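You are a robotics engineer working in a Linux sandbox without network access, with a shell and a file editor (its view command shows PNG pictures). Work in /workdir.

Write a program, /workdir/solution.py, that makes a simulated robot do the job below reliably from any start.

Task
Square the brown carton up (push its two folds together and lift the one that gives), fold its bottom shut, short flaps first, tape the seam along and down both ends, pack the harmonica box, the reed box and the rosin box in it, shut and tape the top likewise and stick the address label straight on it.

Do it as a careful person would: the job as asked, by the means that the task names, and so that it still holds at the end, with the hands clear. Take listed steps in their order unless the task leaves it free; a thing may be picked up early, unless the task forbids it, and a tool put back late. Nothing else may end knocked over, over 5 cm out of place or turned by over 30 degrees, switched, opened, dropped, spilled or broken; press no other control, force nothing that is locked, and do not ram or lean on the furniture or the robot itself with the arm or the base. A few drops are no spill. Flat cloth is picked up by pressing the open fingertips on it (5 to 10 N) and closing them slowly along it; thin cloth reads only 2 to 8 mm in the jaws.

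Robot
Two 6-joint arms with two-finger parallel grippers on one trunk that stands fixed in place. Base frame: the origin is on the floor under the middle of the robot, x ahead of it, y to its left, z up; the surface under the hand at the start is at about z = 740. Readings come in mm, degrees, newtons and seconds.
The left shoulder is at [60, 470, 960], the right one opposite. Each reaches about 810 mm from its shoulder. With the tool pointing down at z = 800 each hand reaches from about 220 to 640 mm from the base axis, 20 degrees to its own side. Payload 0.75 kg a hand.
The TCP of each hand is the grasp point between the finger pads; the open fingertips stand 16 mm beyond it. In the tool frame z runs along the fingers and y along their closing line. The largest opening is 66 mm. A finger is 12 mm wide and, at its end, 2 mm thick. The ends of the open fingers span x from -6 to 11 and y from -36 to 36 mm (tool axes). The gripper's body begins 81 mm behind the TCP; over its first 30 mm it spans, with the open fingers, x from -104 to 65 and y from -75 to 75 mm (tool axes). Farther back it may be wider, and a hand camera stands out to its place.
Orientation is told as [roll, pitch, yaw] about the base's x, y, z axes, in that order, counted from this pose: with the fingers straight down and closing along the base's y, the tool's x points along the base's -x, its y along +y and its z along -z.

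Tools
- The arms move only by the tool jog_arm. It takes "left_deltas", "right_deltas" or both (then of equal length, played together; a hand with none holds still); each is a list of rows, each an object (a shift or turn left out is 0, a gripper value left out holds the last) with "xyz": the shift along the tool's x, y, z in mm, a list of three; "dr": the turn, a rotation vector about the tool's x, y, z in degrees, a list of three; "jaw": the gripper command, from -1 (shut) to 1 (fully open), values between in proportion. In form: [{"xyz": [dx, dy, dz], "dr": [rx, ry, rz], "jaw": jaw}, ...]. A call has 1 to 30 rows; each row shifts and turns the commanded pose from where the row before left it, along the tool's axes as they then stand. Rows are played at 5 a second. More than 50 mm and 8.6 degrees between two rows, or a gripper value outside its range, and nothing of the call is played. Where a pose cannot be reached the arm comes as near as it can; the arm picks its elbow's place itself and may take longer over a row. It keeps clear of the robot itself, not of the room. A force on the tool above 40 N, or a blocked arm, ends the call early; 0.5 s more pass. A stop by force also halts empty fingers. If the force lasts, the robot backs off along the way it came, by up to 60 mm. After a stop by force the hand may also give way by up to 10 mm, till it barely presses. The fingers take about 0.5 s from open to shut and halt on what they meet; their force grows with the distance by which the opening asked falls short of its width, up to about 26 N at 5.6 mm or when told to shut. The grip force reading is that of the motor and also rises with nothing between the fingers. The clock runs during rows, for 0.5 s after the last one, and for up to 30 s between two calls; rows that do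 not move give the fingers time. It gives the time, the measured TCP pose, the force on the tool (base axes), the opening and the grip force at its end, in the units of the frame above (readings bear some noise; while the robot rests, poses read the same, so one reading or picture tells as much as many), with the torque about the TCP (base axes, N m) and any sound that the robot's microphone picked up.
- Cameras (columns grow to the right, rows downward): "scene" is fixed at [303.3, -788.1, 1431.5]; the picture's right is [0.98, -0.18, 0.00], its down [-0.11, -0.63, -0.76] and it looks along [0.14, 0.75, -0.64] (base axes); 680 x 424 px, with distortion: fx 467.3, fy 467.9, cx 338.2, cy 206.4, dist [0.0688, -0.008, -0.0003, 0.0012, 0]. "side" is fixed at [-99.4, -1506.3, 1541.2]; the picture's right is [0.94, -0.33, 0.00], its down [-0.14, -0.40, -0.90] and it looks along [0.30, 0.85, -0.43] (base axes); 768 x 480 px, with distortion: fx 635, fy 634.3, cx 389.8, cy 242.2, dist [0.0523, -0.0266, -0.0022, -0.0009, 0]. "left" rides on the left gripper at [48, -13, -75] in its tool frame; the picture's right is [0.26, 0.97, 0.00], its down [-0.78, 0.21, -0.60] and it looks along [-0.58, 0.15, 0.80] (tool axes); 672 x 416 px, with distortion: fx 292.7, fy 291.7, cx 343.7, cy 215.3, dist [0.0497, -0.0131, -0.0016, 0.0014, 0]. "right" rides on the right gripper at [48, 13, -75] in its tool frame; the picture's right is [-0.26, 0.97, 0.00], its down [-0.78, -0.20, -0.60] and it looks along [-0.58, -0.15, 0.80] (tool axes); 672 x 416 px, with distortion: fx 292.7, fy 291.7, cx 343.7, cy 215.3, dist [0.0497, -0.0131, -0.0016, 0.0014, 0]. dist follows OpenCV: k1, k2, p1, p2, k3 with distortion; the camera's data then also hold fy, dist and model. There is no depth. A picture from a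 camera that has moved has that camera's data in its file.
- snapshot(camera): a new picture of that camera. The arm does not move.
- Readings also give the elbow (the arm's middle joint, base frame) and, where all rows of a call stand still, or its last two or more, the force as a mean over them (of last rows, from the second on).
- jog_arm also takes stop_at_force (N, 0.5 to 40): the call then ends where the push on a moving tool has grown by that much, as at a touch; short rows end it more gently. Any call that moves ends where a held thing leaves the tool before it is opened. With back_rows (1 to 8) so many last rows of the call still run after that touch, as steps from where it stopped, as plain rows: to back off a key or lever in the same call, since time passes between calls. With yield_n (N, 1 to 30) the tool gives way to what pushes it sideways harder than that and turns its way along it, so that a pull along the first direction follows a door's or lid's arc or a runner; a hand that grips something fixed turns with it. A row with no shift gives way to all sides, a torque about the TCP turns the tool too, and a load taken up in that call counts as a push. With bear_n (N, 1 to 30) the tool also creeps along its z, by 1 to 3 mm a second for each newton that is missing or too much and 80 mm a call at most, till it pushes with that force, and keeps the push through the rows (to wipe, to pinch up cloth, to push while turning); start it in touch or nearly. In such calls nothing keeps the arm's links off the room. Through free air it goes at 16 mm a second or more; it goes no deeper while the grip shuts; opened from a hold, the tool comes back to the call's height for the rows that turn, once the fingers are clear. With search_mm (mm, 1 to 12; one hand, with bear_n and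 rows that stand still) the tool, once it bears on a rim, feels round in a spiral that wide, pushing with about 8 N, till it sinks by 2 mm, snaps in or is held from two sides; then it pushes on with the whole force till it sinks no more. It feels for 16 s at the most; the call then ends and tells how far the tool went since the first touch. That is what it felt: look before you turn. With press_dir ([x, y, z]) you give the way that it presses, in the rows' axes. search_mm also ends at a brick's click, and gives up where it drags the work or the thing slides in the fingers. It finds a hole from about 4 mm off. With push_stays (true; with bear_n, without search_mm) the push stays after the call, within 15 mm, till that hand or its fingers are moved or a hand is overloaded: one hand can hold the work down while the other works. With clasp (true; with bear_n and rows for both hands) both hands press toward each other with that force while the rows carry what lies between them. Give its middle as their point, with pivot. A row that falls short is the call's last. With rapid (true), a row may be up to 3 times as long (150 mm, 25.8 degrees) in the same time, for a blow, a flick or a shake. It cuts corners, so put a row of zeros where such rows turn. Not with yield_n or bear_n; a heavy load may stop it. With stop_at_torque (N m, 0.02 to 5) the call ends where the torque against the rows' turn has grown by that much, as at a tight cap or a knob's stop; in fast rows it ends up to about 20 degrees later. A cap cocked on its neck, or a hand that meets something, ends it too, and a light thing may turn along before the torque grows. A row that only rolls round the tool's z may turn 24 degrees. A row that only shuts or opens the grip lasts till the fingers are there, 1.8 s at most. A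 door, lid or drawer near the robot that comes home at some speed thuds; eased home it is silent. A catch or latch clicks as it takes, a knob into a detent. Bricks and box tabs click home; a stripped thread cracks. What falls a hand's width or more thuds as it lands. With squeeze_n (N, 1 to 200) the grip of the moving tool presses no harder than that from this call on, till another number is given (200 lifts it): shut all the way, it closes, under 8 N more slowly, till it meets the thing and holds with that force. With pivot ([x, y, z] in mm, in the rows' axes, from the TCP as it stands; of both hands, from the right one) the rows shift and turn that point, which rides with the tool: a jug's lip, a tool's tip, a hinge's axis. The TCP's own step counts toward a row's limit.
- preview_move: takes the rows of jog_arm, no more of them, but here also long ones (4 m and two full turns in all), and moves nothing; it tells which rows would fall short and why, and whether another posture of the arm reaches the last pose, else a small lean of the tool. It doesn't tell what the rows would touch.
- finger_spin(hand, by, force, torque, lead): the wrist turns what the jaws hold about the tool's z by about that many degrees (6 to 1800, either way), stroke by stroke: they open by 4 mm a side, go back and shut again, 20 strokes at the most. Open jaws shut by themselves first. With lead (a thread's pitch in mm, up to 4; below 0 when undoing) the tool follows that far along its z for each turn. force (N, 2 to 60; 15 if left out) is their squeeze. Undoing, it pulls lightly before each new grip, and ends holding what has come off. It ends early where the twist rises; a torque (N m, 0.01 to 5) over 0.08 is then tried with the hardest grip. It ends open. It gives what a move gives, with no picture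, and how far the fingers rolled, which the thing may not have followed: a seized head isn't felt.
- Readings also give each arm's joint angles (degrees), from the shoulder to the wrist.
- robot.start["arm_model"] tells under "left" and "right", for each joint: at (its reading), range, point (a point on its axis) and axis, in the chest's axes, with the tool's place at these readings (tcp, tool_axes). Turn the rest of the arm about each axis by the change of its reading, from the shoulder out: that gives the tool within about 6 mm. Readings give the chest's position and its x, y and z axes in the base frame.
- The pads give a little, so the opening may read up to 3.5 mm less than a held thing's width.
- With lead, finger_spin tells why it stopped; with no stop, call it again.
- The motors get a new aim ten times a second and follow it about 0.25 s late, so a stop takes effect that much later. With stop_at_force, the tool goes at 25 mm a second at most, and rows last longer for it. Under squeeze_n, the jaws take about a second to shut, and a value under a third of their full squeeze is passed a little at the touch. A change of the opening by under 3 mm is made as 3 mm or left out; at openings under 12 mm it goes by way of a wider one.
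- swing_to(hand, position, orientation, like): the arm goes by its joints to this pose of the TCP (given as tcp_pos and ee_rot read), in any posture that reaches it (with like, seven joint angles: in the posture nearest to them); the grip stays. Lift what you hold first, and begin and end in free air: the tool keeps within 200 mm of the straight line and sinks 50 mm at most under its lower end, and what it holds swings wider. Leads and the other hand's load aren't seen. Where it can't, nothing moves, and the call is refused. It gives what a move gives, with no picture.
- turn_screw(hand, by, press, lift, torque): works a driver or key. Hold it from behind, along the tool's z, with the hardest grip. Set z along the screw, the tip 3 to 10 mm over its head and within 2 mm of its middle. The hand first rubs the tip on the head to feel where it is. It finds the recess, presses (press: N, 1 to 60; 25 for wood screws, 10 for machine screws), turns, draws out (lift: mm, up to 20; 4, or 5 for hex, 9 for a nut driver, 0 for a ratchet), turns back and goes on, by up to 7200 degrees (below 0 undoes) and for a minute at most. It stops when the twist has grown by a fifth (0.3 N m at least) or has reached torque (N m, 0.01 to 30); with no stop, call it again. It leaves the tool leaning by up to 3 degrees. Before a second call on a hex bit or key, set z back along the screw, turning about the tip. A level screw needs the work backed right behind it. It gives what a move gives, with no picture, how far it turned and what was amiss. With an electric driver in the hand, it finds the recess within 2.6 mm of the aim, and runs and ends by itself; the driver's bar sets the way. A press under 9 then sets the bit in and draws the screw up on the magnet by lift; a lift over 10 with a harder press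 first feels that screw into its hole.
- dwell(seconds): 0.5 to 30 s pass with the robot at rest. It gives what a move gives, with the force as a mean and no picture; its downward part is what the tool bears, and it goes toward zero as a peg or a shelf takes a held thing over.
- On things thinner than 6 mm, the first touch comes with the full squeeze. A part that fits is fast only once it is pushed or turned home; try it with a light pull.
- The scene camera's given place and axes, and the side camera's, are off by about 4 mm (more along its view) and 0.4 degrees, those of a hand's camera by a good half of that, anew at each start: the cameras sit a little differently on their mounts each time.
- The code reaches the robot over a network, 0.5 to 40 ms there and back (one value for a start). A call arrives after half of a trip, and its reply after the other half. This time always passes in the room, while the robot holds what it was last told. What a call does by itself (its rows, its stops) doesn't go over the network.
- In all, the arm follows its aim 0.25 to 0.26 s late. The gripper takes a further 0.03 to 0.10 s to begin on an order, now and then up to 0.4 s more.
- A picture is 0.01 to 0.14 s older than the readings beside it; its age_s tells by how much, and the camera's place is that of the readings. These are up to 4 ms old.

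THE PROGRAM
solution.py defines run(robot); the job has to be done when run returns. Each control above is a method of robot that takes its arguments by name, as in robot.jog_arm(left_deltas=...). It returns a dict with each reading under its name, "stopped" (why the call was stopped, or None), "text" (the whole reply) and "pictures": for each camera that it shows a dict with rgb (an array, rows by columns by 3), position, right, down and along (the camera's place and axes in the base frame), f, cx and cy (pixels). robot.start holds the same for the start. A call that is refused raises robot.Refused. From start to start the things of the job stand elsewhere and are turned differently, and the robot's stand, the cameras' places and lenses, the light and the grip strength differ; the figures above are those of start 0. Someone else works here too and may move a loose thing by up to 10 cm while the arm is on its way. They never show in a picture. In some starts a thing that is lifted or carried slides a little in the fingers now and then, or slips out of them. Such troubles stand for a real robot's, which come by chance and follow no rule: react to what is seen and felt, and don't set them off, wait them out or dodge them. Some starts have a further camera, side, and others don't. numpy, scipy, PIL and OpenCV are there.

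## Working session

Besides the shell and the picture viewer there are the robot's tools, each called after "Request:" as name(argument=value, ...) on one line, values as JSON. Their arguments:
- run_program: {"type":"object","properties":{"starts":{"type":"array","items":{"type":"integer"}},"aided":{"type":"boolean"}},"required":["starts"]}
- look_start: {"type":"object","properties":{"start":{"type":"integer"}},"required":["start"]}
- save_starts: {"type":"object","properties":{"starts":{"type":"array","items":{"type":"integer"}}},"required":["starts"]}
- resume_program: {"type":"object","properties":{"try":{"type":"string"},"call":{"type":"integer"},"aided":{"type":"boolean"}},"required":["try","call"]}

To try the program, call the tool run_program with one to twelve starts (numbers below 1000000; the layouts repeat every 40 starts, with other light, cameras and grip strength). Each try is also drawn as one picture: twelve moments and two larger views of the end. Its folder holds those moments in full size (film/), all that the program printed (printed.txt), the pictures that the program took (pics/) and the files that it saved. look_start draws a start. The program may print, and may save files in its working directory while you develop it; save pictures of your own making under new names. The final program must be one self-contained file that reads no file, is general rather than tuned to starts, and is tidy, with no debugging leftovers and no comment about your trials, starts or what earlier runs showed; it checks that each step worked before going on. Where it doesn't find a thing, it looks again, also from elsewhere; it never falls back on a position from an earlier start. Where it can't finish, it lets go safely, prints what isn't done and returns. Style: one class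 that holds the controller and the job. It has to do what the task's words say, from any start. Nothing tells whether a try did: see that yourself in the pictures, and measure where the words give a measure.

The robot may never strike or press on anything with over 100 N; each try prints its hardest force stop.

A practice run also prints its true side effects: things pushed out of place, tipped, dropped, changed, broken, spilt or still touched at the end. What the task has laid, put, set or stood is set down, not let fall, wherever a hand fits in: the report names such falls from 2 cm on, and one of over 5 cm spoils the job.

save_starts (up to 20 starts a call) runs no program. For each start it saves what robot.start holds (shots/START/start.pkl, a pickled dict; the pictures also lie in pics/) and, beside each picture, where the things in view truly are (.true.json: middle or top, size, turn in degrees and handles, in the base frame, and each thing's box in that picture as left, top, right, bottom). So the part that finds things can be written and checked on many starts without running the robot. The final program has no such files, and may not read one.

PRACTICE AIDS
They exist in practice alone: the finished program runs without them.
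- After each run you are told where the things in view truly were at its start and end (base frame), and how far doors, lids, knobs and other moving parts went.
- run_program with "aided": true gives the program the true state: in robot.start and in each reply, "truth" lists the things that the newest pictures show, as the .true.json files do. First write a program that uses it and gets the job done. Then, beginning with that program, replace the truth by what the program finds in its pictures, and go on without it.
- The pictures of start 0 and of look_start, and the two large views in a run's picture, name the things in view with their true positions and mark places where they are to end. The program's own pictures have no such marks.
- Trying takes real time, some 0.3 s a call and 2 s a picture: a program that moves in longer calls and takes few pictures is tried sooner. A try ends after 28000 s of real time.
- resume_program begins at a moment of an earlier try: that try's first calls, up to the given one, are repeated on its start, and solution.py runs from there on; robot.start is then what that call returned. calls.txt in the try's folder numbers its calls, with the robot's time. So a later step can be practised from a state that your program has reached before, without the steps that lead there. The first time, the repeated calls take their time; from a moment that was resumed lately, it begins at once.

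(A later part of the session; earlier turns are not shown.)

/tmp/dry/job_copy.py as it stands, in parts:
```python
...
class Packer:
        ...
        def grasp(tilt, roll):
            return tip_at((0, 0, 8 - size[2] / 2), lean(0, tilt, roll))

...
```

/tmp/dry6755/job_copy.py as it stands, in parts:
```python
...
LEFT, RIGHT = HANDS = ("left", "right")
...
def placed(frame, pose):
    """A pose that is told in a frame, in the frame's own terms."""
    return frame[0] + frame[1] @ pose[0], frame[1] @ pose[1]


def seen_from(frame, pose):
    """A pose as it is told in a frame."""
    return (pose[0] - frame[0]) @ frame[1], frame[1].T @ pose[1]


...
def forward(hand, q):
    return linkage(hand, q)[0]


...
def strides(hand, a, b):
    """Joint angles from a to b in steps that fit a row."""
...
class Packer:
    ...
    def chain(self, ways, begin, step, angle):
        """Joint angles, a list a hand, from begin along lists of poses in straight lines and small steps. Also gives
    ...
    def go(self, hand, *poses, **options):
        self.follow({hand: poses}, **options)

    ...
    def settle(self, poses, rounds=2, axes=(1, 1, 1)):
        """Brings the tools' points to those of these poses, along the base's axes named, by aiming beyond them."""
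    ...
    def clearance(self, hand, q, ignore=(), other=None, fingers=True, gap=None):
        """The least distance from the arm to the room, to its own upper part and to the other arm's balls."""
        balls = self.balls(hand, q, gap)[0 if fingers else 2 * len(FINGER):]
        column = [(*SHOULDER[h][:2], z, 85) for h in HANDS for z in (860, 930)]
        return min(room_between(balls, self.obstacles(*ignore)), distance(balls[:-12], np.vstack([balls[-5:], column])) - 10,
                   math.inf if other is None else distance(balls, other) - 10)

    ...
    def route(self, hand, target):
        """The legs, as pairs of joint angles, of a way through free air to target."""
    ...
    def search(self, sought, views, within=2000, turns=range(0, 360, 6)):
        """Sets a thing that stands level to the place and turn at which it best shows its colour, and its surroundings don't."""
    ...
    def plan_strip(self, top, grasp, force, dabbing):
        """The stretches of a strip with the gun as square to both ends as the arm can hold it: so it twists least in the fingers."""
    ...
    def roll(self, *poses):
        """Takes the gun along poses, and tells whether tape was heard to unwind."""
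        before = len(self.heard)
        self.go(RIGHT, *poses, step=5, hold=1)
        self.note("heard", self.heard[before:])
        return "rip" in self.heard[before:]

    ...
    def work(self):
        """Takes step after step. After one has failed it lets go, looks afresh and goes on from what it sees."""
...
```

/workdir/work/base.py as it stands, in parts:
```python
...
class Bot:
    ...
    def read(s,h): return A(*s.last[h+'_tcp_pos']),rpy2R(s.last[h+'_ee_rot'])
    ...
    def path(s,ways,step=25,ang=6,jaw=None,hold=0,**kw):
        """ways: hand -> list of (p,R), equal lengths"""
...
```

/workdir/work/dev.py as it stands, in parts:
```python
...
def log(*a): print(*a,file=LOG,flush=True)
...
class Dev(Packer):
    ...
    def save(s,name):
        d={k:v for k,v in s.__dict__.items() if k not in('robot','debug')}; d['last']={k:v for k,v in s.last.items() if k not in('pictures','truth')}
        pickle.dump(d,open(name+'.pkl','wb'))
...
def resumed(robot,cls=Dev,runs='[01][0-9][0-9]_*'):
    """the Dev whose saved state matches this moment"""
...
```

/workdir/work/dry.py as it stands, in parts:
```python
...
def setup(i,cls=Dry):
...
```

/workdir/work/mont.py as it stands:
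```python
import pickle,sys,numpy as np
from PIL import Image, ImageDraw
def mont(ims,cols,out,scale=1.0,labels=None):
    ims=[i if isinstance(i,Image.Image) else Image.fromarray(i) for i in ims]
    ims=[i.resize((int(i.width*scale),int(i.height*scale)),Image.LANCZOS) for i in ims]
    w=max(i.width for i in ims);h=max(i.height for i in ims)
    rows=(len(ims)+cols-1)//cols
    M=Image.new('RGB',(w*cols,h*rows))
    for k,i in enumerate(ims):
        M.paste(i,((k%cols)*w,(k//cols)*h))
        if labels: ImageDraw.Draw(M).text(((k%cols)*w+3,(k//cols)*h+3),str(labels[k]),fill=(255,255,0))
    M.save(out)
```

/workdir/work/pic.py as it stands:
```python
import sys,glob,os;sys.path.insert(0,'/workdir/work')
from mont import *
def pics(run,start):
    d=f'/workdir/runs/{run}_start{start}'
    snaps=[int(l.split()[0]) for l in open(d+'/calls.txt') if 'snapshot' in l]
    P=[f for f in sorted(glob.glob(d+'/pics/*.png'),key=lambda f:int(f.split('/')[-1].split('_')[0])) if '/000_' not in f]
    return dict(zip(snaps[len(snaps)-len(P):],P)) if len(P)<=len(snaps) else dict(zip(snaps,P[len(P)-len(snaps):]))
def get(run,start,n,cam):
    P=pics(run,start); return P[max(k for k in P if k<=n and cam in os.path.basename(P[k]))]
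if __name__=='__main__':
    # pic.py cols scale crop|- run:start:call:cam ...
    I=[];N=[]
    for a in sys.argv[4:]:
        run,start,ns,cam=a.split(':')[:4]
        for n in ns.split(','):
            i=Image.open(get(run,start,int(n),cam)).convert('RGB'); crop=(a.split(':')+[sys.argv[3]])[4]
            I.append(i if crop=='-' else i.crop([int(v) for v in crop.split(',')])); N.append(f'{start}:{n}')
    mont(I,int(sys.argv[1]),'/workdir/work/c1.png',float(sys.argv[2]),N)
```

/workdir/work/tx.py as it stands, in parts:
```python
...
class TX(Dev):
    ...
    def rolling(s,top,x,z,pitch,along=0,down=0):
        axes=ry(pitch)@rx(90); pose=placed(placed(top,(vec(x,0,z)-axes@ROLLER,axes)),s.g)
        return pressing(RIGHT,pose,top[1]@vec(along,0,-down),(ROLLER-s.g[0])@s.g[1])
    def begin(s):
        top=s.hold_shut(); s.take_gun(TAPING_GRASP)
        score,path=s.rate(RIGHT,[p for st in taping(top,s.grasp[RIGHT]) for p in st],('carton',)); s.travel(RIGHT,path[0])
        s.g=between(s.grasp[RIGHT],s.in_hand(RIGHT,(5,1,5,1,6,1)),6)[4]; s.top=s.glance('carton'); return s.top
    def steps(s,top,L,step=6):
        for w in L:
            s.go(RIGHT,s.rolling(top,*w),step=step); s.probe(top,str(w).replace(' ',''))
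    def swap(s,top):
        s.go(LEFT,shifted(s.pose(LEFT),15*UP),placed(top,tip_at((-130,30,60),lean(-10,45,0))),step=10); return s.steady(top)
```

View /workdir/work/c1.png

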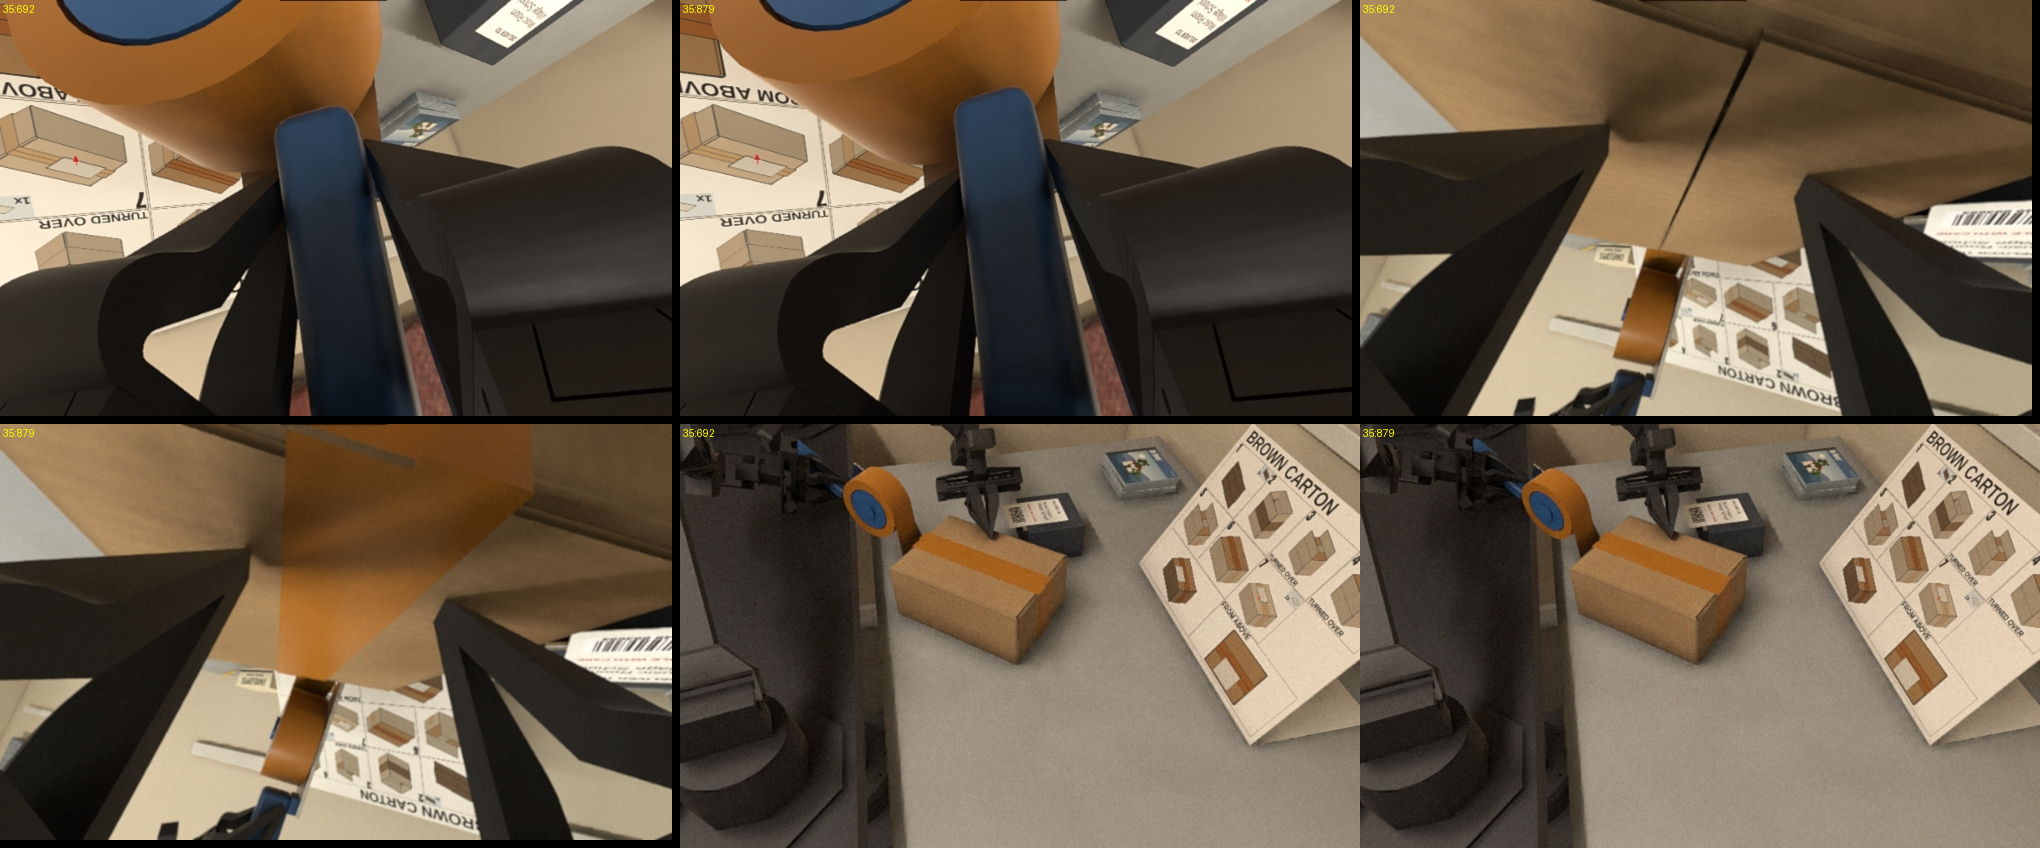

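```bash
cd /workdir; awk '$1>=890 && $1<=913 && /snapshot/' runs/078_start35/calls.txt | cut -c1-60 | tr '\n' ';'; python3 work/pic.py 3 2.0 170,80,500,360 078:35:717,810,904:left
```

```text
898 1713.3 s snapshot;900 1720.0 s snapshot;901 1720.0 s snapshot;902 1720.1 s snapshot;904 1722.1 s snapshot;906 1725.5 s snapshot;910 1732.6 s snapshot;912 1736.2 s snapshot;913 1736.3 s snapshot;
```

View /workdir/work/c1.png

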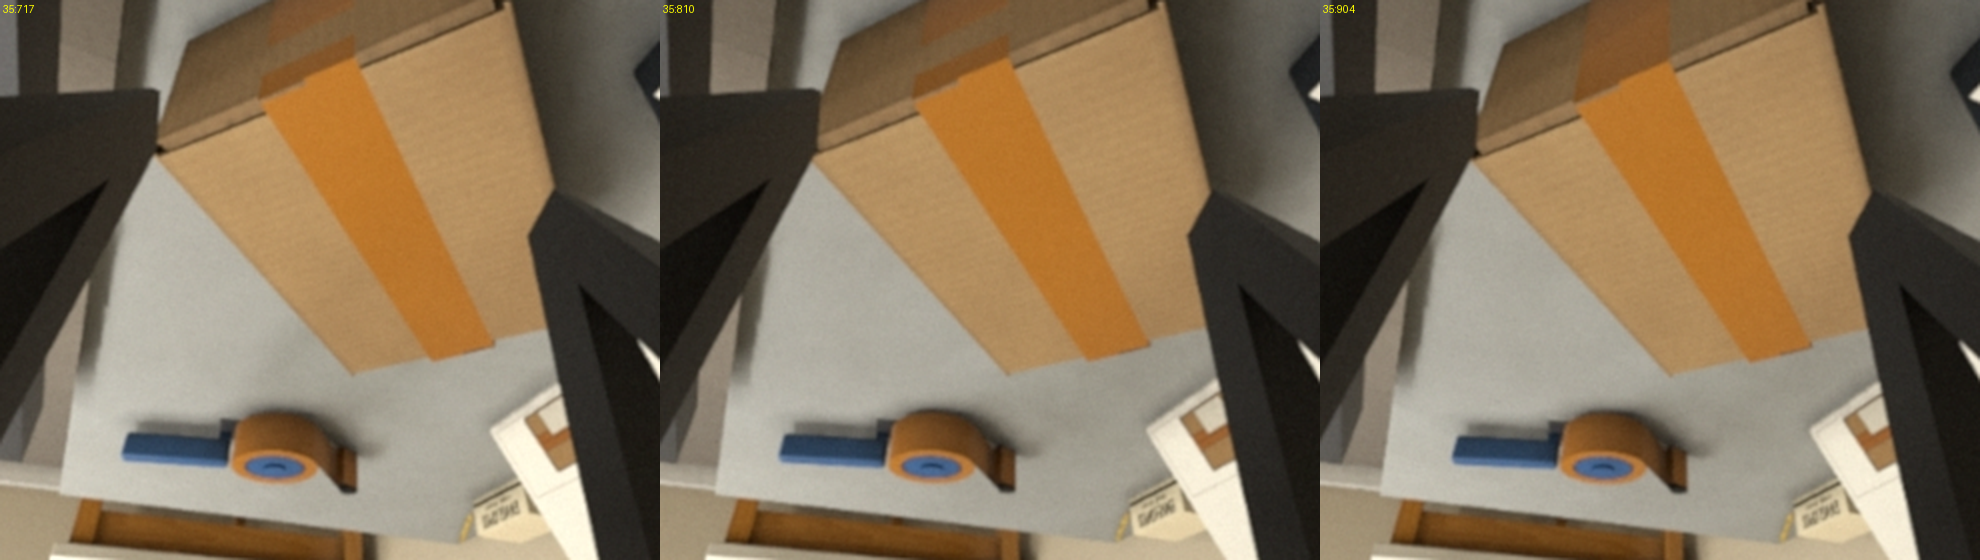

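```bash
cd /workdir; grep -n "def gun_shape" -A 16 work/src/12_shapes.py; grep -n "def pressing" -A 8 work/src/*.py; grep -n "def give" -A 8 work/src/*.py; grep -n "def roller" -A 10 work/dev.py; grep -n "def resumed" -A 22 work/dev.py; grep -n "def in_hand" -A 16 work/src/*.py; cat work/tx.py | head -50
```

```text
54:def gun_shape():
55-    """The blue parts of the tape gun: its handle and the hub of its roll."""
56-    return [cuboid((-153, -24), (-26.5, -6.5), (-14, 14)), drum(38, 9.5, 37, (24,))]
57-
58-
59-def overturned_shape():
60-    """The blue parts of the tape gun when it has fallen on its roll, so that its side plate hides most of the hub."""
61-    solids = cuboid((-153, -30), (6.5, 26.5), (-14, 14)), np.minimum(drum(38, -9.5, 36, (25,)), (99, -24, 99))
62-    return [solid @ ry(-4.3).T for solid in solids]
63-
64-
65-def label_shape():
66-    return [cuboid((-57, 57), (-38, 38), (0,))]
67-
68-
69-def thing(shape, colour, frame, extras=(), spread=(50, 50, 0, 0, 0, 30)):
70-    """Something to find. spread tells how far it may be shifted along and turned about its own axes from frame.
work/src/10_geom.py:73:def pressing(hand, pose, force, point=(0, 0, 16)):
work/src/10_geom.py-74-    """The pose to aim at so that the soft arm, held at this pose, pushes with this force at a point of the tool."""
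work/src/10_geom.py-75-    for q in inverse(hand, pose):
work/src/10_geom.py-76-        return forward(hand, q + give(hand, q, force, point))
work/src/10_geom.py-77-    return pose
work/src/10_geom.py-78-
work/src/10_geom.py-79-
work/src/10_geom.py-80-def shifted(pose, by):
work/src/10_geom.py-81-    return pose[0] + by, pose[1]
work/src/10_geom.py:66:def give(hand, q, force, point):
work/src/10_geom.py-67-    """How far the soft joints turn under a force on a point of the tool."""
work/src/10_geom.py-68-    (tcp, axes), elbow, wrist, joints = linkage(hand, q)
work/src/10_geom.py-69-    levers = tcp + axes @ point - np.array([SHOULDER[hand]] * 2 + [elbow] + [wrist] * 3)
work/src/10_geom.py-70-    return SOFTNESS * np.sum(np.cross(levers / 1000, force) * joints, axis=1)
work/src/10_geom.py-71-
work/src/10_geom.py-72-
work/src/10_geom.py-73-def pressing(hand, pose, force, point=(0, 0, 16)):
work/src/10_geom.py-74-    """The pose to aim at so that the soft arm, held at this pose, pushes with this force at a point of the tool."""
100:    def roller(s,top,grasp):
101-        p,R=s.pose(RIGHT); r=p+R@((ROLLER-grasp[0])@grasp[1]); log('     roller',(r-top[0])@top[1],'heard',len(s.heard),set(s.heard))
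102-    def go_on(s):
103-        try: s.finish(); log('FINISHED t=%.0f'%s.last['clock'],'not done:',[j for j in JOB if j not in s.done])
104-        except SystemExit: log('STOPPED')
105-        except Exception: log('FAILED',traceback.format_exc()[-900:])
106-        s.show('end',('scene','side'))
107-class FakeRobot:
108-    Refused=KeyError
109-    def __init__(s,i=1): s.start=pickle.load(open(f'/workdir/shots/{i}/start.pkl','rb'))
110-def why(b,hand,poses,ignore=('carton',),other=None,gap=None,absent=()):
--
148:    def roller(s,*a): pass
149-    def snap(s,c): return SimpleNamespace(camera='scene',told=(vec(0,0,2000),DOWN),distortion=[0]*5,focal=vec(1,1),centre=vec(1,1),likeness={c:np.ones((4,4),np.float32) for c in HUES},balanced=np.ones((4,4,3),np.float32))
150-    def survey(s): pass
151-    def check_grip(s,*a): pass
152-    def check_hold(s,*a): pass
153-    def brownness(s,view,balls): return np.full(len(balls),.7 if len(s.notes)%1==0 and s.flip() else .4)
154-    def flip(s): s.fl=not getattr(s,'fl',False); return s.fl
155-    def in_hand(s,hand,spread):
156-        if NOISE and s.holds[hand]=='gun':
157-            g=s.grasp[hand]; return g[0],ry(-s.rng.uniform(0,10))@g[1]
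158-        return s.grasp[hand]
169:def resumed(robot,cls=Dev,runs='[01][0-9][0-9]_*'):
170-    """the Dev whose saved state matches this moment"""
171-    st=robot.start
172-    for f in sorted(glob.glob(f'/workdir/runs/{runs}/log.txt'))[::-1]:
173-        for k,t in re.findall(r'== (s\d+) #\d+ t=(\d+)',open(f).read()):
174-            if abs(float(t)-st['clock'])<40:
175-                p=os.path.dirname(f)+'/'+k+'.pkl'; l=pickle.load(open(p,'rb'))['last']
176-                if max(np.abs(vec(*l[h+'_joint angles'])-st[h+'_joint angles']).max() for h in HANDS)<.35 and max(abs(l[h+'_finger_gap']-st[h+'_finger_gap']) for h in HANDS)<1 and abs(l['clock']-st['clock'])<25:
177-                    log('resuming',p); b=cls(robot,p); b.fix=False; return b
178-    raise Exception('no state')
work/src/35_survey.py:98:    def in_hand(self, hand, spread):
work/src/35_survey.py-99-        """Looks how what a hand holds lies in it, and gives the hand's pose in its frame."""
work/src/35_survey.py-100-        known = self.things[self.holds[hand]]
work/src/35_survey.py-101-        held = thing(known.shape, known.colour, placed(self.pose(hand), seen_from(self.grasp[hand], ORIGIN)), (), spread)
work/src/35_survey.py-102-        self.fit([held], [self.snap(camera) for camera in self.skew])
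work/src/35_survey.py-103-        if held.agreement < 0.3:
work/src/35_survey.py-104-            raise RuntimeError(f"the {self.holds[hand]} isn't seen in the {hand} hand")
work/src/35_survey.py-105-        return seen_from(held.frame, self.pose(hand))
work/src/35_survey.py-106-
work/src/35_survey.py-107-    def hope_for(self, shape=None, frame=None, extras=None):
work/src/35_survey.py-108-        """Notes a way in which the step in hand may leave the carton."""
work/src/35_survey.py-109-        now = self.things["carton"]
work/src/35_survey.py-110-        self.hoped.append(thing(shape or now.shape, "brown", frame or now.frame, now.extras if extras is None else extras))
work/src/35_survey.py-111-
work/src/35_survey.py-112-    def review(self):
work/src/35_survey.py-113-        """Looks at what has become of the carton."""
work/src/35_survey.py-114-        hoped, self.hoped = self.hoped, []
from dev import *
class TX(Dev):
    def probe(s,top,tag):
        heard=list(s.heard); known=s.things['gun']; P=s.pose(RIGHT); nominal=placed(P,seen_from(s.g,ORIGIN))
        held=thing(gun_shape,'blue',nominal,(),(5,3,5,2,6,10)); s.truth={}
        s.fit([held],[s.snap(c) for c in s.skew if c!=LEFT]); d=seen_from(nominal,held.frame); f=seen_from(top,held.frame); t=s.truth.get('blue tape gun',{})
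        r=f[0]+f[1]@ROLLER; pitch=np.degrees(np.arctan2(-f[1][2,0],f[1][0,0])); ax=f[1][:,2]
        log('%-22s'%tag,'roller',r.round(),'p%.0f'%pitch,'flat x%.1f z%.1f'%tuple(np.degrees(ax[[0,2]])),'give',turn_between(np.eye(3),d[1]),'slid',(placed(d,(s.g[0],np.eye(3)))[0]-s.g[0]).round(),'g%.1f'%s.gap(RIGHT),'e',(s.miss(RIGHT)@top[1]).round(),'T',t.get('tilt'),heard,'a%.1f'%held.agreement); s.heard=[]
    def rolling(s,top,x,z,pitch,along=0,down=0):
        axes=ry(pitch)@rx(90); pose=placed(placed(top,(vec(x,0,z)-axes@ROLLER,axes)),s.g)
        return pressing(RIGHT,pose,top[1]@vec(along,0,-down),(ROLLER-s.g[0])@s.g[1])
    def begin(s):
        top=s.hold_shut(); s.take_gun(TAPING_GRASP)
        score,path=s.rate(RIGHT,[p for st in taping(top,s.grasp[RIGHT]) for p in st],('carton',)); s.travel(RIGHT,path[0])
        s.g=between(s.grasp[RIGHT],s.in_hand(RIGHT,(5,1,5,1,6,1)),6)[4]; s.top=s.glance('carton'); return s.top
    def steps(s,top,L,step=6):
        for w in L:
            s.go(RIGHT,s.rolling(top,*w),step=step); s.probe(top,str(w).replace(' ',''))
    def swap(s,top):
        s.go(LEFT,shifted(s.pose(LEFT),15*UP),placed(top,tip_at((-130,30,60),lean(-10,45,0))),step=10); return s.steady(top)
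```

```bash
cd /workdir; cat > solution.py <<'E'
import sys; sys.path.insert(0,'/workdir/work')
from tx import *
def run(robot):
    b=resumed(robot,TX); top=b.begin()
    up,first,second,down,cut=b.plan_strip(top,b.g,4.5,False)
    b.go(RIGHT,up[0]); b.settle({RIGHT:up[0]}); b.roll(*up[1:]); b.roll(*first); b.swap(top); b.roll(*second); b.heard=[]
    e=131
    b.steps(top,[(-e-8,0,17)]); b.save('x1'); log('CALL',b.n if hasattr(b,'n') else None, 'q',b.aimed[RIGHT])
    b.steps(top,[(3-e,0,17,5.5),(3-e,-10,18,5.5),(3-e,-20,19.5,5.5),(3-e,-30,21,5.5),(3-e,-42,22,5.5),(-e-8,-42,22),(-e-8,0,17)],5)
    for p in (20,18,16,14,12,10):
        found=b.chain({RIGHT:[b.rolling(top,3-e,z,p,5.5) for z in (0,-20,-42)]},b.aimed,20,5)
        log(p,found and [(q[2].round(),round(b.clearance(RIGHT,q,('carton',),fingers=False))) for q in found[0][RIGHT]])
    b.steps(top,[(3-e,0,14,5.5),(3-e,-14,15,5.5),(3-e,-28,16,5.5),(3-e,-42,17,5.5),(-e-8,-42,22),(-e-8,0,17)],5)
E
grep -n "def save" -A 8 work/dev.py; cat work/dry_all.txt
```

```text
51:    def save(s,name):
52-        d={k:v for k,v in s.__dict__.items() if k not in('robot','debug')}; d['last']={k:v for k,v in s.last.items() if k not in('pictures','truth')}
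53-        pickle.dump(d,open(name+'.pkl','wb'))
54-    def stage(s,name):
55-        s.k+=1; s.save('s%d'%s.k); log('== s%d #%d t=%.0f %s %s'%(s.k,s.n,s.last['clock'],time.strftime('%H:%M'),name))
56-        if s.stop_at and s.stop_at in name: raise SystemExit
57-    def call(s,name,**k):
58-        s.n+=1; r=super().call(name,**k)
59-        if r.get('stopped'): log('  STOP #%d'%s.n,r['stopped'][:160])
```

Request:
resume_program(try="078_start35", call=631, aided=true)

```text
start 35: the program ran to its end; ended at 1349 s after 112 calls; force stops 0; side effects: post carton front top is still touched; post gun is still touched; picture: runs/079_start35/film.png
truly, at the start (base frame, mm): brown carton middle [390.0, -215.0, 742.0], turned -90.0 degrees; harmonica box middle [269.0, -7.0, 755.0], turned -111.0 degrees; brown carton inside top [345.0, -215.0, 828.0], turned -90.0 degrees; reed box middle [368.0, -44.0, 753.0], turned 9.0 degrees; rosin box middle [311.0, 176.0, 754.0], turned -73.0 degrees; address label middle [520.0, 20.0, 815.0], turned -90.0 degrees; brown carton left bottom flap middle [300.0, -180.0, 749.0], turned to 0.0 degrees (shut 90.0, open 0.0); brown carton left wall middle [390.0, -180.0, 749.0], turned to 2.0 degrees (shut 90.0, open 0.0); brown carton front bottom flap middle [296.0, -215.0, 742.0], turned to 0.0 degrees (shut 90.0, open 0.0); brown carton left top flap middle [480.0, -180.0, 749.0], turned to 0.0 degrees (shut 90.0, open 0.0); label feeder middle [546.0, 20.0, 777.0], turned -90.0 degrees; brown carton front top flap middle [484.0, -215.0, 742.0], turned to 0.0 degrees (shut 90.0, open 0.0); brown carton back wall middle [390.0, -385.0, 752.0], turned to 178.0 degrees (shut 90.0, open 0.0); brown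 carton back bottom flap middle [296.0, -385.0, 752.0], turned to 0.0 degrees (shut 90.0, open 0.0); brown carton right bottom flap middle [300.0, -420.0, 745.0], turned to -0.0 degrees (shut 90.0, open 0.0); brown carton right wall middle [390.0, -420.0, 745.0], turned to 2.0 degrees (shut 90.0, open 0.0)
truly, at the end (base frame, mm): brown carton middle [444.0, -74.0, 792.0], turned -42.0 degrees; address label middle [520.0, 20.0, 815.0], turned -90.0 degrees; brown carton front top flap middle [416.0, -106.0, 843.0], turned to 90.3 degrees (shut 90.0, open 0.0); blue tape gun middle [189.0, 34.0, 931.0], turned -42.0 degrees; brown carton left top flap middle [330.0, -87.0, 839.0], turned to 90.1 degrees (shut 90.0, open 0.0); brown carton back top flap middle [360.0, -174.0, 843.0], turned to 90.2 degrees (shut 90.0, open 0.0); brown carton front bottom flap middle [416.0, -106.0, 742.0], turned to 90.0 degrees (shut 90.0, open 0.0); brown carton right top flap middle [446.0, -193.0, 839.0], turned to 90.0 degrees (shut 90.0, open 0.0); brown carton left wall middle [297.0, -59.0, 792.0], turned to 88.9 degrees (shut 90.0, open 0.0); brown carton back wall middle [331.0, -206.0, 792.0], turned to 91.1 degrees (shut 90.0, open 0.0); brown carton right wall middle [478.0, -221.0, 792.0], turned to 88.9 degrees (shut 90.0, open 0.0); label feeder middle [546.0, 20.0, 777.0], turned -90.0 degrees; carton leaflet middle [799.0, -300.0, 873.0], turned -90.0 degrees
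truly, parts that move: brown carton left bottom flap turns from 90 (shut) to 0 (open) degrees: 0 at the start, 0 to 148.8 on the way, 89.7 at the end; brown carton left wall turns from 90 (shut) to 0 (open) degrees: 2 at the start, 2 to 135 on the way, 88.9 at the end; brown carton front bottom flap turns from 90 (shut) to 0 (open) degrees: 0 at the start, 0 to 90.3 on the way, 90 at the end; brown carton left top flap turns from 90 (shut) to 0 (open) degrees: 0 at the start, 0 to 150.2 on the way, 90.1 at the end; brown carton front top flap turns from 90 (shut) to 0 (open) degrees: 0 at the start, -1.5 to 90.3 on the way, 90.3 at the end; brown carton back wall turns from 90 (shut) to 0 (open) degrees: 178 at the start, 45 to 178 on the way, 91.1 at the end; brown carton back bottom flap turns from 90 (shut) to 0 (open) degrees: 0 at the start, -1.3 to 90.3 on the way, 90 at the end; brown carton right bottom flap turns from 90 (shut) to 0 (open) degrees: -0 at the start, -0 to 148.3 on the way, 89.7 at the end
```

```bash
cd /workdir; tail -32 runs/079_start35/log.txt | cut -c1-200; cat work/dry_all.txt
```

```text
    case54/3 gun  (417,-638,11)  err [-1.1  3.   0.6]  a0.71 tilt 0 
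lifted #665 L p[327 -84 863] e[ 12 -14  41] F[ 2 -1 22] g65.6 R p[ 382 -659  874] e[ 0  0 -2] F[  0   1 -10] g21.8
     carton [445.0, -74.0, 792.0] -42.0 90 btf=90 fbf=90 ftf=90 lbf=89 ltf=90 lw=88 rtf=90 rw=88 ('blue ', [419.0, -636.0, 877.0], 12.0, 6)
    case55 in_hand gun shift [ 1.1  4.4 -2.4] turn [-1.1  7.2  1. ] fit [ 557.4 -284.1  940.8] tilt 98.1 pitch 80.6 truth {'centre': [559.0, -286.0, 941.0], 'yaw': 85.0, 'tilt': 97}
    case56/2 carton uprigh (386,-138,-42) [90.3 90.  90.3 90. ] err [-0.1  1.3  0.7] [-0.  0. -0.  0.] a0.92 tilt 90 
   pitches 128 22
  SOUND #677 heard: rip, snap, rip, snap, rip, rip
   heard ['rip', 'snap', 'rip', 'snap', 'rip', 'rip']
   heard ['rip', 'rip', 'rip', 'rip', 'rip']
   chosen ('left', (-45, 60, 0)) score 27
   heard ['rip', 'rip', 'rip', 'rip']
(-139,0,17)            roller [-143.  -16.   -2.] p20 flat x-5.1 z2.6 give [-1.9 -6.6 -1.3] slid [ 4.  1. -4.] g21.9 e [-3. -1.  5.] T 93 [] a0.5
CALL 691 q [ 99.7  52.7  61.2 -74.1  94.1  38.3]
(-128,0,17,5.5)        roller [-130.  -12.   -7.] p20 flat x-4.9 z1.7 give [-1.  -5.9 -2.4] slid [ 4.  2. -4.] g22.0 e [-19.  -8.   1.] T 92 ['rip'] a0.5
(-128,-10,18,5.5)      roller [-129.  -12.  -15.] p21 flat x-5.0 z1.6 give [-0.9 -5.9 -2.4] slid [ 5.  2. -5.] g22.0 e [-19.  -7.   4.] T 92 [] a0.4
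(-128,-20,19.5,5.5)    roller [-129.  -12.  -25.] p22 flat x-4.9 z1.7 give [-0.7 -6.  -2.3] slid [ 5.  2. -4.] g22.0 e [-20.  -8.   2.] T 92 ['rip'] a0.5
(-128,-30,21,5.5)      roller [-129.  -11.  -36.] p23 flat x-4.6 z2.1 give [-0.8 -5.8 -2.4] slid [ 5.  2. -5.] g22.0 e [-20.  -7.   2.] T 92 ['rip'] a0.4
(-128,-42,22,5.5)      roller [-129.  -10.  -45.] p24 flat x-4.8 z1.6 give [-0.6 -5.6 -1.9] slid [ 5.  1. -4.] g22.0 e [-19.  -6.   5.] T 92 [] a0.4
(-139,-42,22)          roller [-144.  -10.  -44.] p25 flat x-4.8 z1.3 give [-0.7 -5.8 -2.3] slid [ 4.  2. -4.] g22.0 e [-3.  1.  6.] T 93 [] a0.4
(-139,0,17)            roller [-144.  -15.   -5.] p21 flat x-5.2 z1.9 give [-1.7 -6.4 -2.3] slid [ 4.  2. -4.] g22.0 e [-2. -1.  4.] T 93 [] a0.4
20 [(np.float64(61.0), 36), (np.float64(64.0), 40), (np.float64(67.0), 45), (np.float64(67.0), 35), (np.float64(68.0), 25), (np.float64(68.0), 14), (np.float64(68.0), 3)]
18 [(np.float64(61.0), 36), (np.float64(64.0), 36), (np.float64(66.0), 37), (np.float64(66.0), 27), (np.float64(66.0), 17), (np.float64(66.0), 6), (np.float64(66.0), -5)]
16 [(np.float64(61.0), 36), (np.float64(63.0), 32), (np.float64(65.0), 29), (np.float64(65.0), 19), (np.float64(65.0), 9), (np.float64(64.0), -2), (np.float64(64.0), -14)]
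14 [(np.float64(61.0), 36), (np.float64(62.0), 28), (np.float64(63.0), 21), (np.float64(63.0), 11), (np.float64(63.0), 1), (np.float64(63.0), -11), (np.float64(62.0), -22)]
12 [(np.float64(61.0), 36), (np.float64(62.0), 24), (np.float64(62.0), 13), (np.float64(62.0), 3), (np.float64(61.0), -8), (np.float64(61.0), -19), (np.float64(61.0), -30)]
10 [(np.float64(61.0), 36), (np.float64(61.0), 20), (np.float64(60.0), 4), (np.float64(60.0), -6), (np.float64(60.0), -16), (np.float64(59.0), -27), (np.float64(59.0), -38)]
(-128,0,14,5.5)        roller [-130.  -12.   -4.] p18 flat x-5.2 z1.5 give [-1.1 -5.8 -2.8] slid [ 4.  2. -4.] g22.1 e [-18.  -8.   8.] T 92 ['rip'] a0.5
(-128,-14,15,5.5)      roller [-129.  -11.  -16.] p18 flat x-5.4 z0.8 give [-0.7 -5.8 -2.9] slid [ 4.  3. -4.] g22.1 e [-19.  -7.   8.] T 93 ['rip'] a0.4
(-128,-28,16,5.5)      roller [-129.   -9.  -31.] p20 flat x-5.3 z0.3 give [-0.2 -5.4 -2.6] slid [ 4.  2. -4.] g22.1 e [-18.  -6.   8.] T 93 [] a0.4
(-128,-42,17,5.5)      roller [-130.  -10.  -45.] p21 flat x-5.1 z1.1 give [-0.8 -5.6 -3.1] slid [ 4.  3. -5.] g22.1 e [-18.  -6.   9.] T 93 ['rip'] a0.5
(-139,-42,22)          roller [-144.  -12.  -51.] p25 flat x-4.9 z1.7 give [-0.6 -5.9 -2.4] slid [ 4.  2. -4.] g22.1 e [-2. -0. -2.] T 92 [] a0.4
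(-139,0,17)            roller [-144.  -13.   -7.] p21 flat x-5.1 z1.2 give [-0.6 -5.9 -2.7] slid [ 4.  3. -4.] g22.1 e [-2. -1.  2.] T 92 [] a0.5
0(2) 2(2) 4(2) 6(2) 8(2) 10(2) 12(2) 14(2) 16(2) 18(2) 20(2) 22(2) 24(2) 26(2) 28(2) 30(1) 32(2) 34(2) 36(2) 38(2) 1(2) 3(2) 5(2) 7(2) 9(2) 11(2) 13(2) 15(2) 17(2) 19(2) 21(2) 23(2) 25(2) 27(2) 29(2) 31(2) 33(2) 35(2) 37(2) 39(2) 
    0 slide the flat carton clear -> there is no room or reach for the next mov
```

```bash
cd /workdir; python3 - <<'E'
import re,glob,numpy as np
for f in sorted(glob.glob('runs/07[48]_start*/log.txt')):
    L=open(f).read().split('\n'); step=''
    for i,l in enumerate(L):
        if l.startswith('== '): step=l.split(' ',5)[-1]
        if l.strip().startswith('pitches'): pit=l.strip()[8:]
        if l.startswith('second ') and 'top' in step:
            t=L[i+1]; g=re.search(r"\('blue ', \[(.*?)\], (.*?), (.*?)\)",t); c=re.search(r'carton \[(.*?)\] (\S+)',t)
            if not g or not c: continue
            G=np.array(eval(g.group(1))); C=np.array(eval(c.group(1))); y=float(c.group(2)); a=np.radians(y); R=np.array([[np.cos(a),np.sin(a),0],[-np.sin(a),np.cos(a),0],[0,0,1]])
            P=np.array(re.search(r' R p\[(.*?)\]',l).group(1).split(),float)
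            print(f.split('/')[1][:3],f.split('/')[1][9:],pit,L[i-1].count('rip'),'gun',(R@(G-C)+(0,85,0)).round(),'tcp',(R@(P-G)).round(),'dyaw',float(g.group(2))-y,'tilt',g.group(3),' '.join(L[i+2].split()[:5]))
E
```

```text
074 15 128 22 2 gun [-242.   -1.  109.] tcp [-49.   5.  -1.] dyaw 0.0 tilt 89 roller [-131.4 1.2 -41.2] heard
074 16 124 22 3 gun [-233.   -2.   97.] tcp [-50.   6.   4.] dyaw 0.0 tilt 89 roller [-124.4 -0.5 -46.6] heard
074 17 128 22 3 gun [-244.   -3.  100.] tcp [-42.   3.   1.] dyaw 0.0 tilt 90 roller [-129.5 -0.1 -45.2] heard
074 18 128 22 3 gun [-242.   -0.  102.] tcp [-41.   5.  -1.] dyaw -1.0 tilt 89 roller [-127.5 0.5 -45.4] heard
074 22 120 24 2 gun [-240.    8.  111.] tcp [-38. -23.   1.] dyaw 0.0 tilt 91 roller [-130.3 3.6 -40.6] heard
074 3 124 22 3 gun [-239.   -3.  104.] tcp [-44.   5.  -2.] dyaw -2.0 tilt 89 roller [-130. -1.9 -45. ]
074 6 124 22 3 gun [-242.    1.  103.] tcp [-44.  -6.   0.] dyaw 0.0 tilt 89 roller [-129.2 -0.3 -44.4] heard
074 7 128 22 3 gun [-244.   -3.   99.] tcp [-40.   6.   3.] dyaw -1.0 tilt 89 roller [-129.8 -2.5 -44.2] heard
074 9 124 22 3 gun [-235.    6.  101.] tcp [-47.   2.   2.] dyaw -1.0 tilt 89 roller [-128.4 -0.7 -44.9] heard
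078 10 124 22 3 gun [-243.   -8.   98.] tcp [-41.   1.   0.] dyaw 1.0 tilt 87 roller [-132.3 -5.9 -47.7] heard
078 12 124 22 3 gun [-238.   -2.  103.] tcp [-52.  11.   1.] dyaw -1.0 tilt 89 roller [-129.3 0.9 -46.3] heard
078 23 128 22 2 gun [-241.   -4.  107.] tcp [-45.   2.  -1.] dyaw -1.0 tilt 88 roller [-130.6 0.2 -42.1] heard
078 24 128 22 3 gun [-236.   -8.  105.] tcp [-42.   8.   1.] dyaw 2.0 tilt 89 roller [-129.8 -2.6 -42.7] heard
078 27 128 22 3 gun [-242.   -1.  102.] tcp [-48.   7.   1.] dyaw 0.0 tilt 90 roller [-128.3 0.2 -45. ]
078 28 124 22 3 gun [-240.   -0.  101.] tcp [-43.  10.   1.] dyaw 0.0 tilt 89 roller [-128. 0.2 -46. ]
078 31 116 22 3 gun [-239.    6.  107.] tcp [-49.   4.   5.] dyaw 1.0 tilt 92 roller [-129.5 6.9 -39.1] heard
078 32 124 22 2 gun [-236.   -6.  101.] tcp [-39.   4.   3.] dyaw 4.0 tilt 91 roller [-129.4 0.2 -44.1] heard
078 33 128 22 2 gun [-245.   -4.  104.] tcp [-43.   6.   0.] dyaw 0.0 tilt 91 roller [-131.6 0.2 -45. ]
078 35 128 22 1 gun [-241.   -1.  104.] tcp [-45.   4.   2.] dyaw 1.0 tilt 92 roller [-128.8 4.2 -43.4] heard
078 35 128 22 1 gun [-242.   -3.  104.] tcp [-42.   4.   1.] dyaw 2.0 tilt 92 roller [-129.3 2.8 -43.6] heard
078 35 128 22 3 gun [-242.   -5.  103.] tcp [-51.   7.   6.] dyaw -1.0 tilt 92 roller [-132.2 3.9 -43.2] heard
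078 39 124 22 3 gun [-242.  -11.  103.] tcp [-44.   8.  -1.] dyaw 1.0 tilt 89 roller [-132.2 -6.1 -45.9] heard
```

```bash
cd /workdir; python3 - <<'E'
import re,glob
for f in sorted(glob.glob('runs/0[5-7][0-9]_start*/log.txt')):
    L=open(f).read().split('\n'); step=''; last=''
    for i,l in enumerate(L):
        if l.startswith('== '): step=l.split(' ',5)[-1]; last='begin'
        m=re.match(r'(\w+) #(\d+) L',l)
        if m: last=m.group(1)+'#'+m.group(2)
        if 'STOP' in l and 'left the tool' in l and 'square' not in step:
            print(f.split('/')[1],step[:22],'| after',last,'|',l.split()[1],re.search(r'row \d+',l) and re.search(r'row \d+',l).group(0))
E
awk '$1>=1 ' runs/078_start30/calls.txt | wc -l; cat work/dry.py | head -40
```

```text
057_start17 tape the bottom | after held#351 | #366 row 18
057_start2 pack the reed box | after gripped#454 | #455 row 8
058_start12 tape the bottom | after both#504 | #521 row 11
058_start16 recover | after begin | #359 row 1
058_start25 tape the top | after both#622 | #641 row 14
059_start14 pack the rosin box | after gripped#525 | #526 row 7
068_start16 put the harmonica box  | after gripped#85 | #86 row 8
068_start20 tape the bottom | after lifted#319 | #321 row 10
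074_start17 tape the top | after second#680 | #685 row 24
078_start30 tape the bottom | after second#434 | #439 row 29
078_start35 tape the top | after both#928 | #947 row 7
691
import sys,os; os.makedirs('/tmp/dry%d'%os.getpid(),exist_ok=True); os.chdir('/tmp/dry%d'%os.getpid()); sys.path.insert(0,'/workdir/work')
from dev import *
L=pickle.load(open('/workdir/work/layouts.pkl','rb'))
def setup(i,cls=Dry):
    b=cls(FakeRobot(i)); b.notes=[]; l=L[i]; f='/workdir/work/surv_%d.pkl'%i
    if os.path.exists(f):
        d=pickle.load(open(f,'rb')); l={**l,**d['frames']}; b.edge=d['edge']; b.room['clutter']=d['room']['clutter']
    else:
        b.edge=min(l['edge'],295)-3; b.room['clutter']=block((b.edge+440+200,-280,880),(400,480,280))
    b.end=max(l['left'],385); b.home=l['gun']
    b.register('carton',thing(flat_shape,'brown',level(*l['carton'][0][:2],TABLE,yaw_of(l['carton']))))
    b.register('gun',thing(gun_shape,'blue',l['gun'])); b.register('label',thing(label_shape,'white',l['label']))
    for n in ITEMS: b.register(n,small_box(n,l[n],ITEMS[n][2]))
    for h in HANDS: b.aimed[h]=REST.copy()
    b.rng=np.random.default_rng([NOISE,i])
    if NOISE: b.edge+=6*b.rng.integers(-1,2)
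    b.call('x')
    return b
if __name__=='__main__':
  for i in eval(sys.argv[1]):
    t0=time.time(); b=setup(i)
    try: b.work(); r='OK'
    except Exception as e: r='FAIL at %s: %s'%(b.at,e)+('' if type(e) is Exception else traceback.format_exc()[-600:])
    sc=[int(n.split('score ')[1].split('.')[0]) for n in b.notes if 'score ' in n]
    print(i,r,'t=%.0f calls %d cpu %.0f'%(b.last['clock'],b.n,time.time()-t0),'min score',str(min(sc or [0])),flush=True)
    for k,n in enumerate(b.notes):
        if n.startswith('TROUBLE'): print('   ',i,[m for m in b.notes[:k] if m.startswith('==')][-1][3:],'->',n[8:50])
    if len(sys.argv)>2: print('\n'.join(b.notes))
    elif r!='OK': print('\n'.join('     '+n[:230] for n in b.notes[-7:] if 'WHY' in n))
```

```bash
cd /workdir; cat > work/gunpath.py <<'E'
import sys; sys.argv=sys.argv[:2]; sys.path.insert(0,'/workdir/work')
from dry import *
class G(Dry):
    def travel(s,hand,target):
        if s.holds[hand]=='gun':
            out=[]
            for leg in s.route(hand,target):
                for q in strides(hand,*leg):
                    f=placed(forward(hand,q),seen_from(s.grasp[hand],ORIGIN)); out.append((f[0],np.degrees(np.arccos(f[1][2,2])),q[4]))
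            P=np.array([o[0] for o in out]); print(s.at,'n',len(out),'len %.0f'%np.linalg.norm(np.diff(P,axis=0),axis=1).sum(),'zmax %.0f ymin %.0f'%(P[:,2].max(),P[:,1].min()),'flip',out[0][2]*out[-1][2]<0,' '.join('(%.0f,%.0f,%.0f t%.0f)'%(*o[0],o[1]) for o in out[::max(len(out)//5,1)]+out[-1:]))
        super().travel(hand,target)
for i in eval(sys.argv[1]):
    b=setup(i,G); print(i,'home',b.home[0].round()); b.work()
E
cd work; OMP_NUM_THREADS=1 timeout 500 python3 gunpath.py "[30,1,20,17]" 2>&1 | cut -c1-260
```

```text
/workdir/work/gunpath.py:9: RuntimeWarning: invalid value encountered in arccos
  f=placed(forward(hand,q),seen_from(s.grasp[hand],ORIGIN)); out.append((f[0],np.degrees(np.arccos(f[1][2,2])),q[4]))
30 home [ 397. -604.  769.]
move the gun aside n 6 len 30 zmax 876 ymin -604 flip False (402,-604,876 t0) (407,-604,873 t0) (412,-604,870 t0) (417,-604,867 t0) (422,-604,863 t0) (427,-604,859 t0) (427,-604,859 t0)
tape the bottom n 38 len 335 zmax 1019 ymin -595 flip False (435,-595,884 t4) (473,-529,909 t29) (491,-475,926 t54) (503,-440,942 t75) (520,-392,972 t87) (529,-329,1009 t90) (530,-311,1019 t90)
tape the bottom n 83 len 1111 zmax 1331 ymin -604 flip False (258,-20,1144 t88) (244,-24,1156 t76) (388,-148,1315 t69) (515,-394,1178 t39) (438,-596,932 t2) (428,-601,866 t1) (427,-604,859 t0)
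tape the top n 43 len 558 zmax 1113 ymin -595 flip False (435,-595,886 t4) (480,-517,939 t34) (496,-444,984 t64) (498,-386,1028 t91) (495,-339,1081 t107) (524,-312,996 t96) (530,-311,934 t90)
tape the top n 66 len 1378 zmax 1294 ymin -666 flip False (251,-21,1081 t90) (281,-66,1078 t75) (390,-115,1129 t69) (541,-324,1248 t66) (520,-662,1259 t51) (427,-604,859 t0) (427,-604,859 t0)
put the gun back n 5 len 29 zmax 874 ymin -604 flip False (421,-604,874 t0) (415,-604,870 t0) (409,-604,866 t0) (403,-604,862 t0) (397,-604,859 t0) (397,-604,859 t0)
1 home [ 415. -593.  769.]
tape the bottom n 36 len 685 zmax 1184 ymin -656 flip False (428,-607,903 t5) (475,-656,1115 t37) (504,-584,1146 t59) (526,-491,1095 t77) (533,-402,1052 t89) (530,-311,1019 t90) (530,-311,1019 t90)
tape the bottom n 61 len 946 zmax 1152 ymin -593 flip False (284,-43,1152 t89) (401,-401,1120 t82) (320,-534,1013 t67) (333,-491,934 t41) (399,-533,922 t12) (415,-593,859 t0) (415,-593,859 t0)
tape the top n 38 len 551 zmax 1113 ymin -585 flip False (420,-585,884 t4) (449,-528,917 t34) (471,-473,956 t63) (488,-415,1008 t88) (495,-348,1077 t104) (524,-312,996 t96) (530,-311,934 t90)
tape the top n 58 len 991 zmax 1132 ymin -593 flip False (251,-21,1081 t90) (378,-204,1130 t91) (389,-515,1101 t92) (353,-511,957 t62) (369,-486,892 t31) (415,-566,866 t4) (415,-593,859 t0)
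20 home [ 499. -550.  769.]
tape the bottom n 34 len 290 zmax 1019 ymin -541 flip False (499,-541,880 t4) (496,-503,884 t27) (497,-483,891 t49) (510,-473,910 t66) (528,-432,946 t76) (533,-352,993 t85) (530,-311,1019 t90)
tape the bottom n 49 len 813 zmax 1220 ymin -550 flip False (263,-25,1145 t88) (286,-73,1106 t76) (300,-107,1126 t64) (346,-158,1185 t54) (466,-281,1133 t37) (521,-488,925 t9) (499,-550,859 t0)
tape the top n 36 len 507 zmax 1113 ymin -540 flip False (501,-540,886 t5) (506,-477,929 t37) (506,-423,973 t67) (504,-375,1029 t93) (494,-325,1101 t107) (530,-311,934 t90) (530,-311,934 t90)
tape the top n 45 len 846 zmax 1220 ymin -550 flip False (263,-29,1061 t88) (284,-91,1044 t71) (312,-125,1104 t57) (374,-198,1208 t50) (515,-371,1040 t25) (499,-550,859 tnan)
17 home [ 436. -654.  769.]
tape the bottom n 40 len 759 zmax 1211 ymin -703 flip False (447,-666,904 t4) (481,-702,1146 t37) (517,-606,1166 t59) (541,-495,1105 t79) (541,-395,1054 t91) (530,-311,1019 t90)
tape the bottom n 64 len 992 zmax 1152 ymin -654 flip False (284,-43,1152 t89) (401,-401,1120 t82) (328,-533,1018 t69) (355,-495,943 t46) (423,-547,928 t19) (438,-654,886 t0) (436,-654,859 t0)
tape the top n 41 len 805 zmax 1211 ymin -703 flip False (447,-666,904 t4) (481,-702,1146 t37) (519,-617,1149 t58) (546,-511,1067 t77) (547,-410,994 t90) (530,-311,934 t90) (530,-311,934 t90)
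tape the top n 61 len 1039 zmax 1132 ymin -654 flip False (251,-21,1081 t90) (391,-232,1129 t91) (377,-537,1081 t89) (370,-495,943 t56) (418,-507,898 t27) (436,-654,859 t0) (436,-654,859 t0)
```

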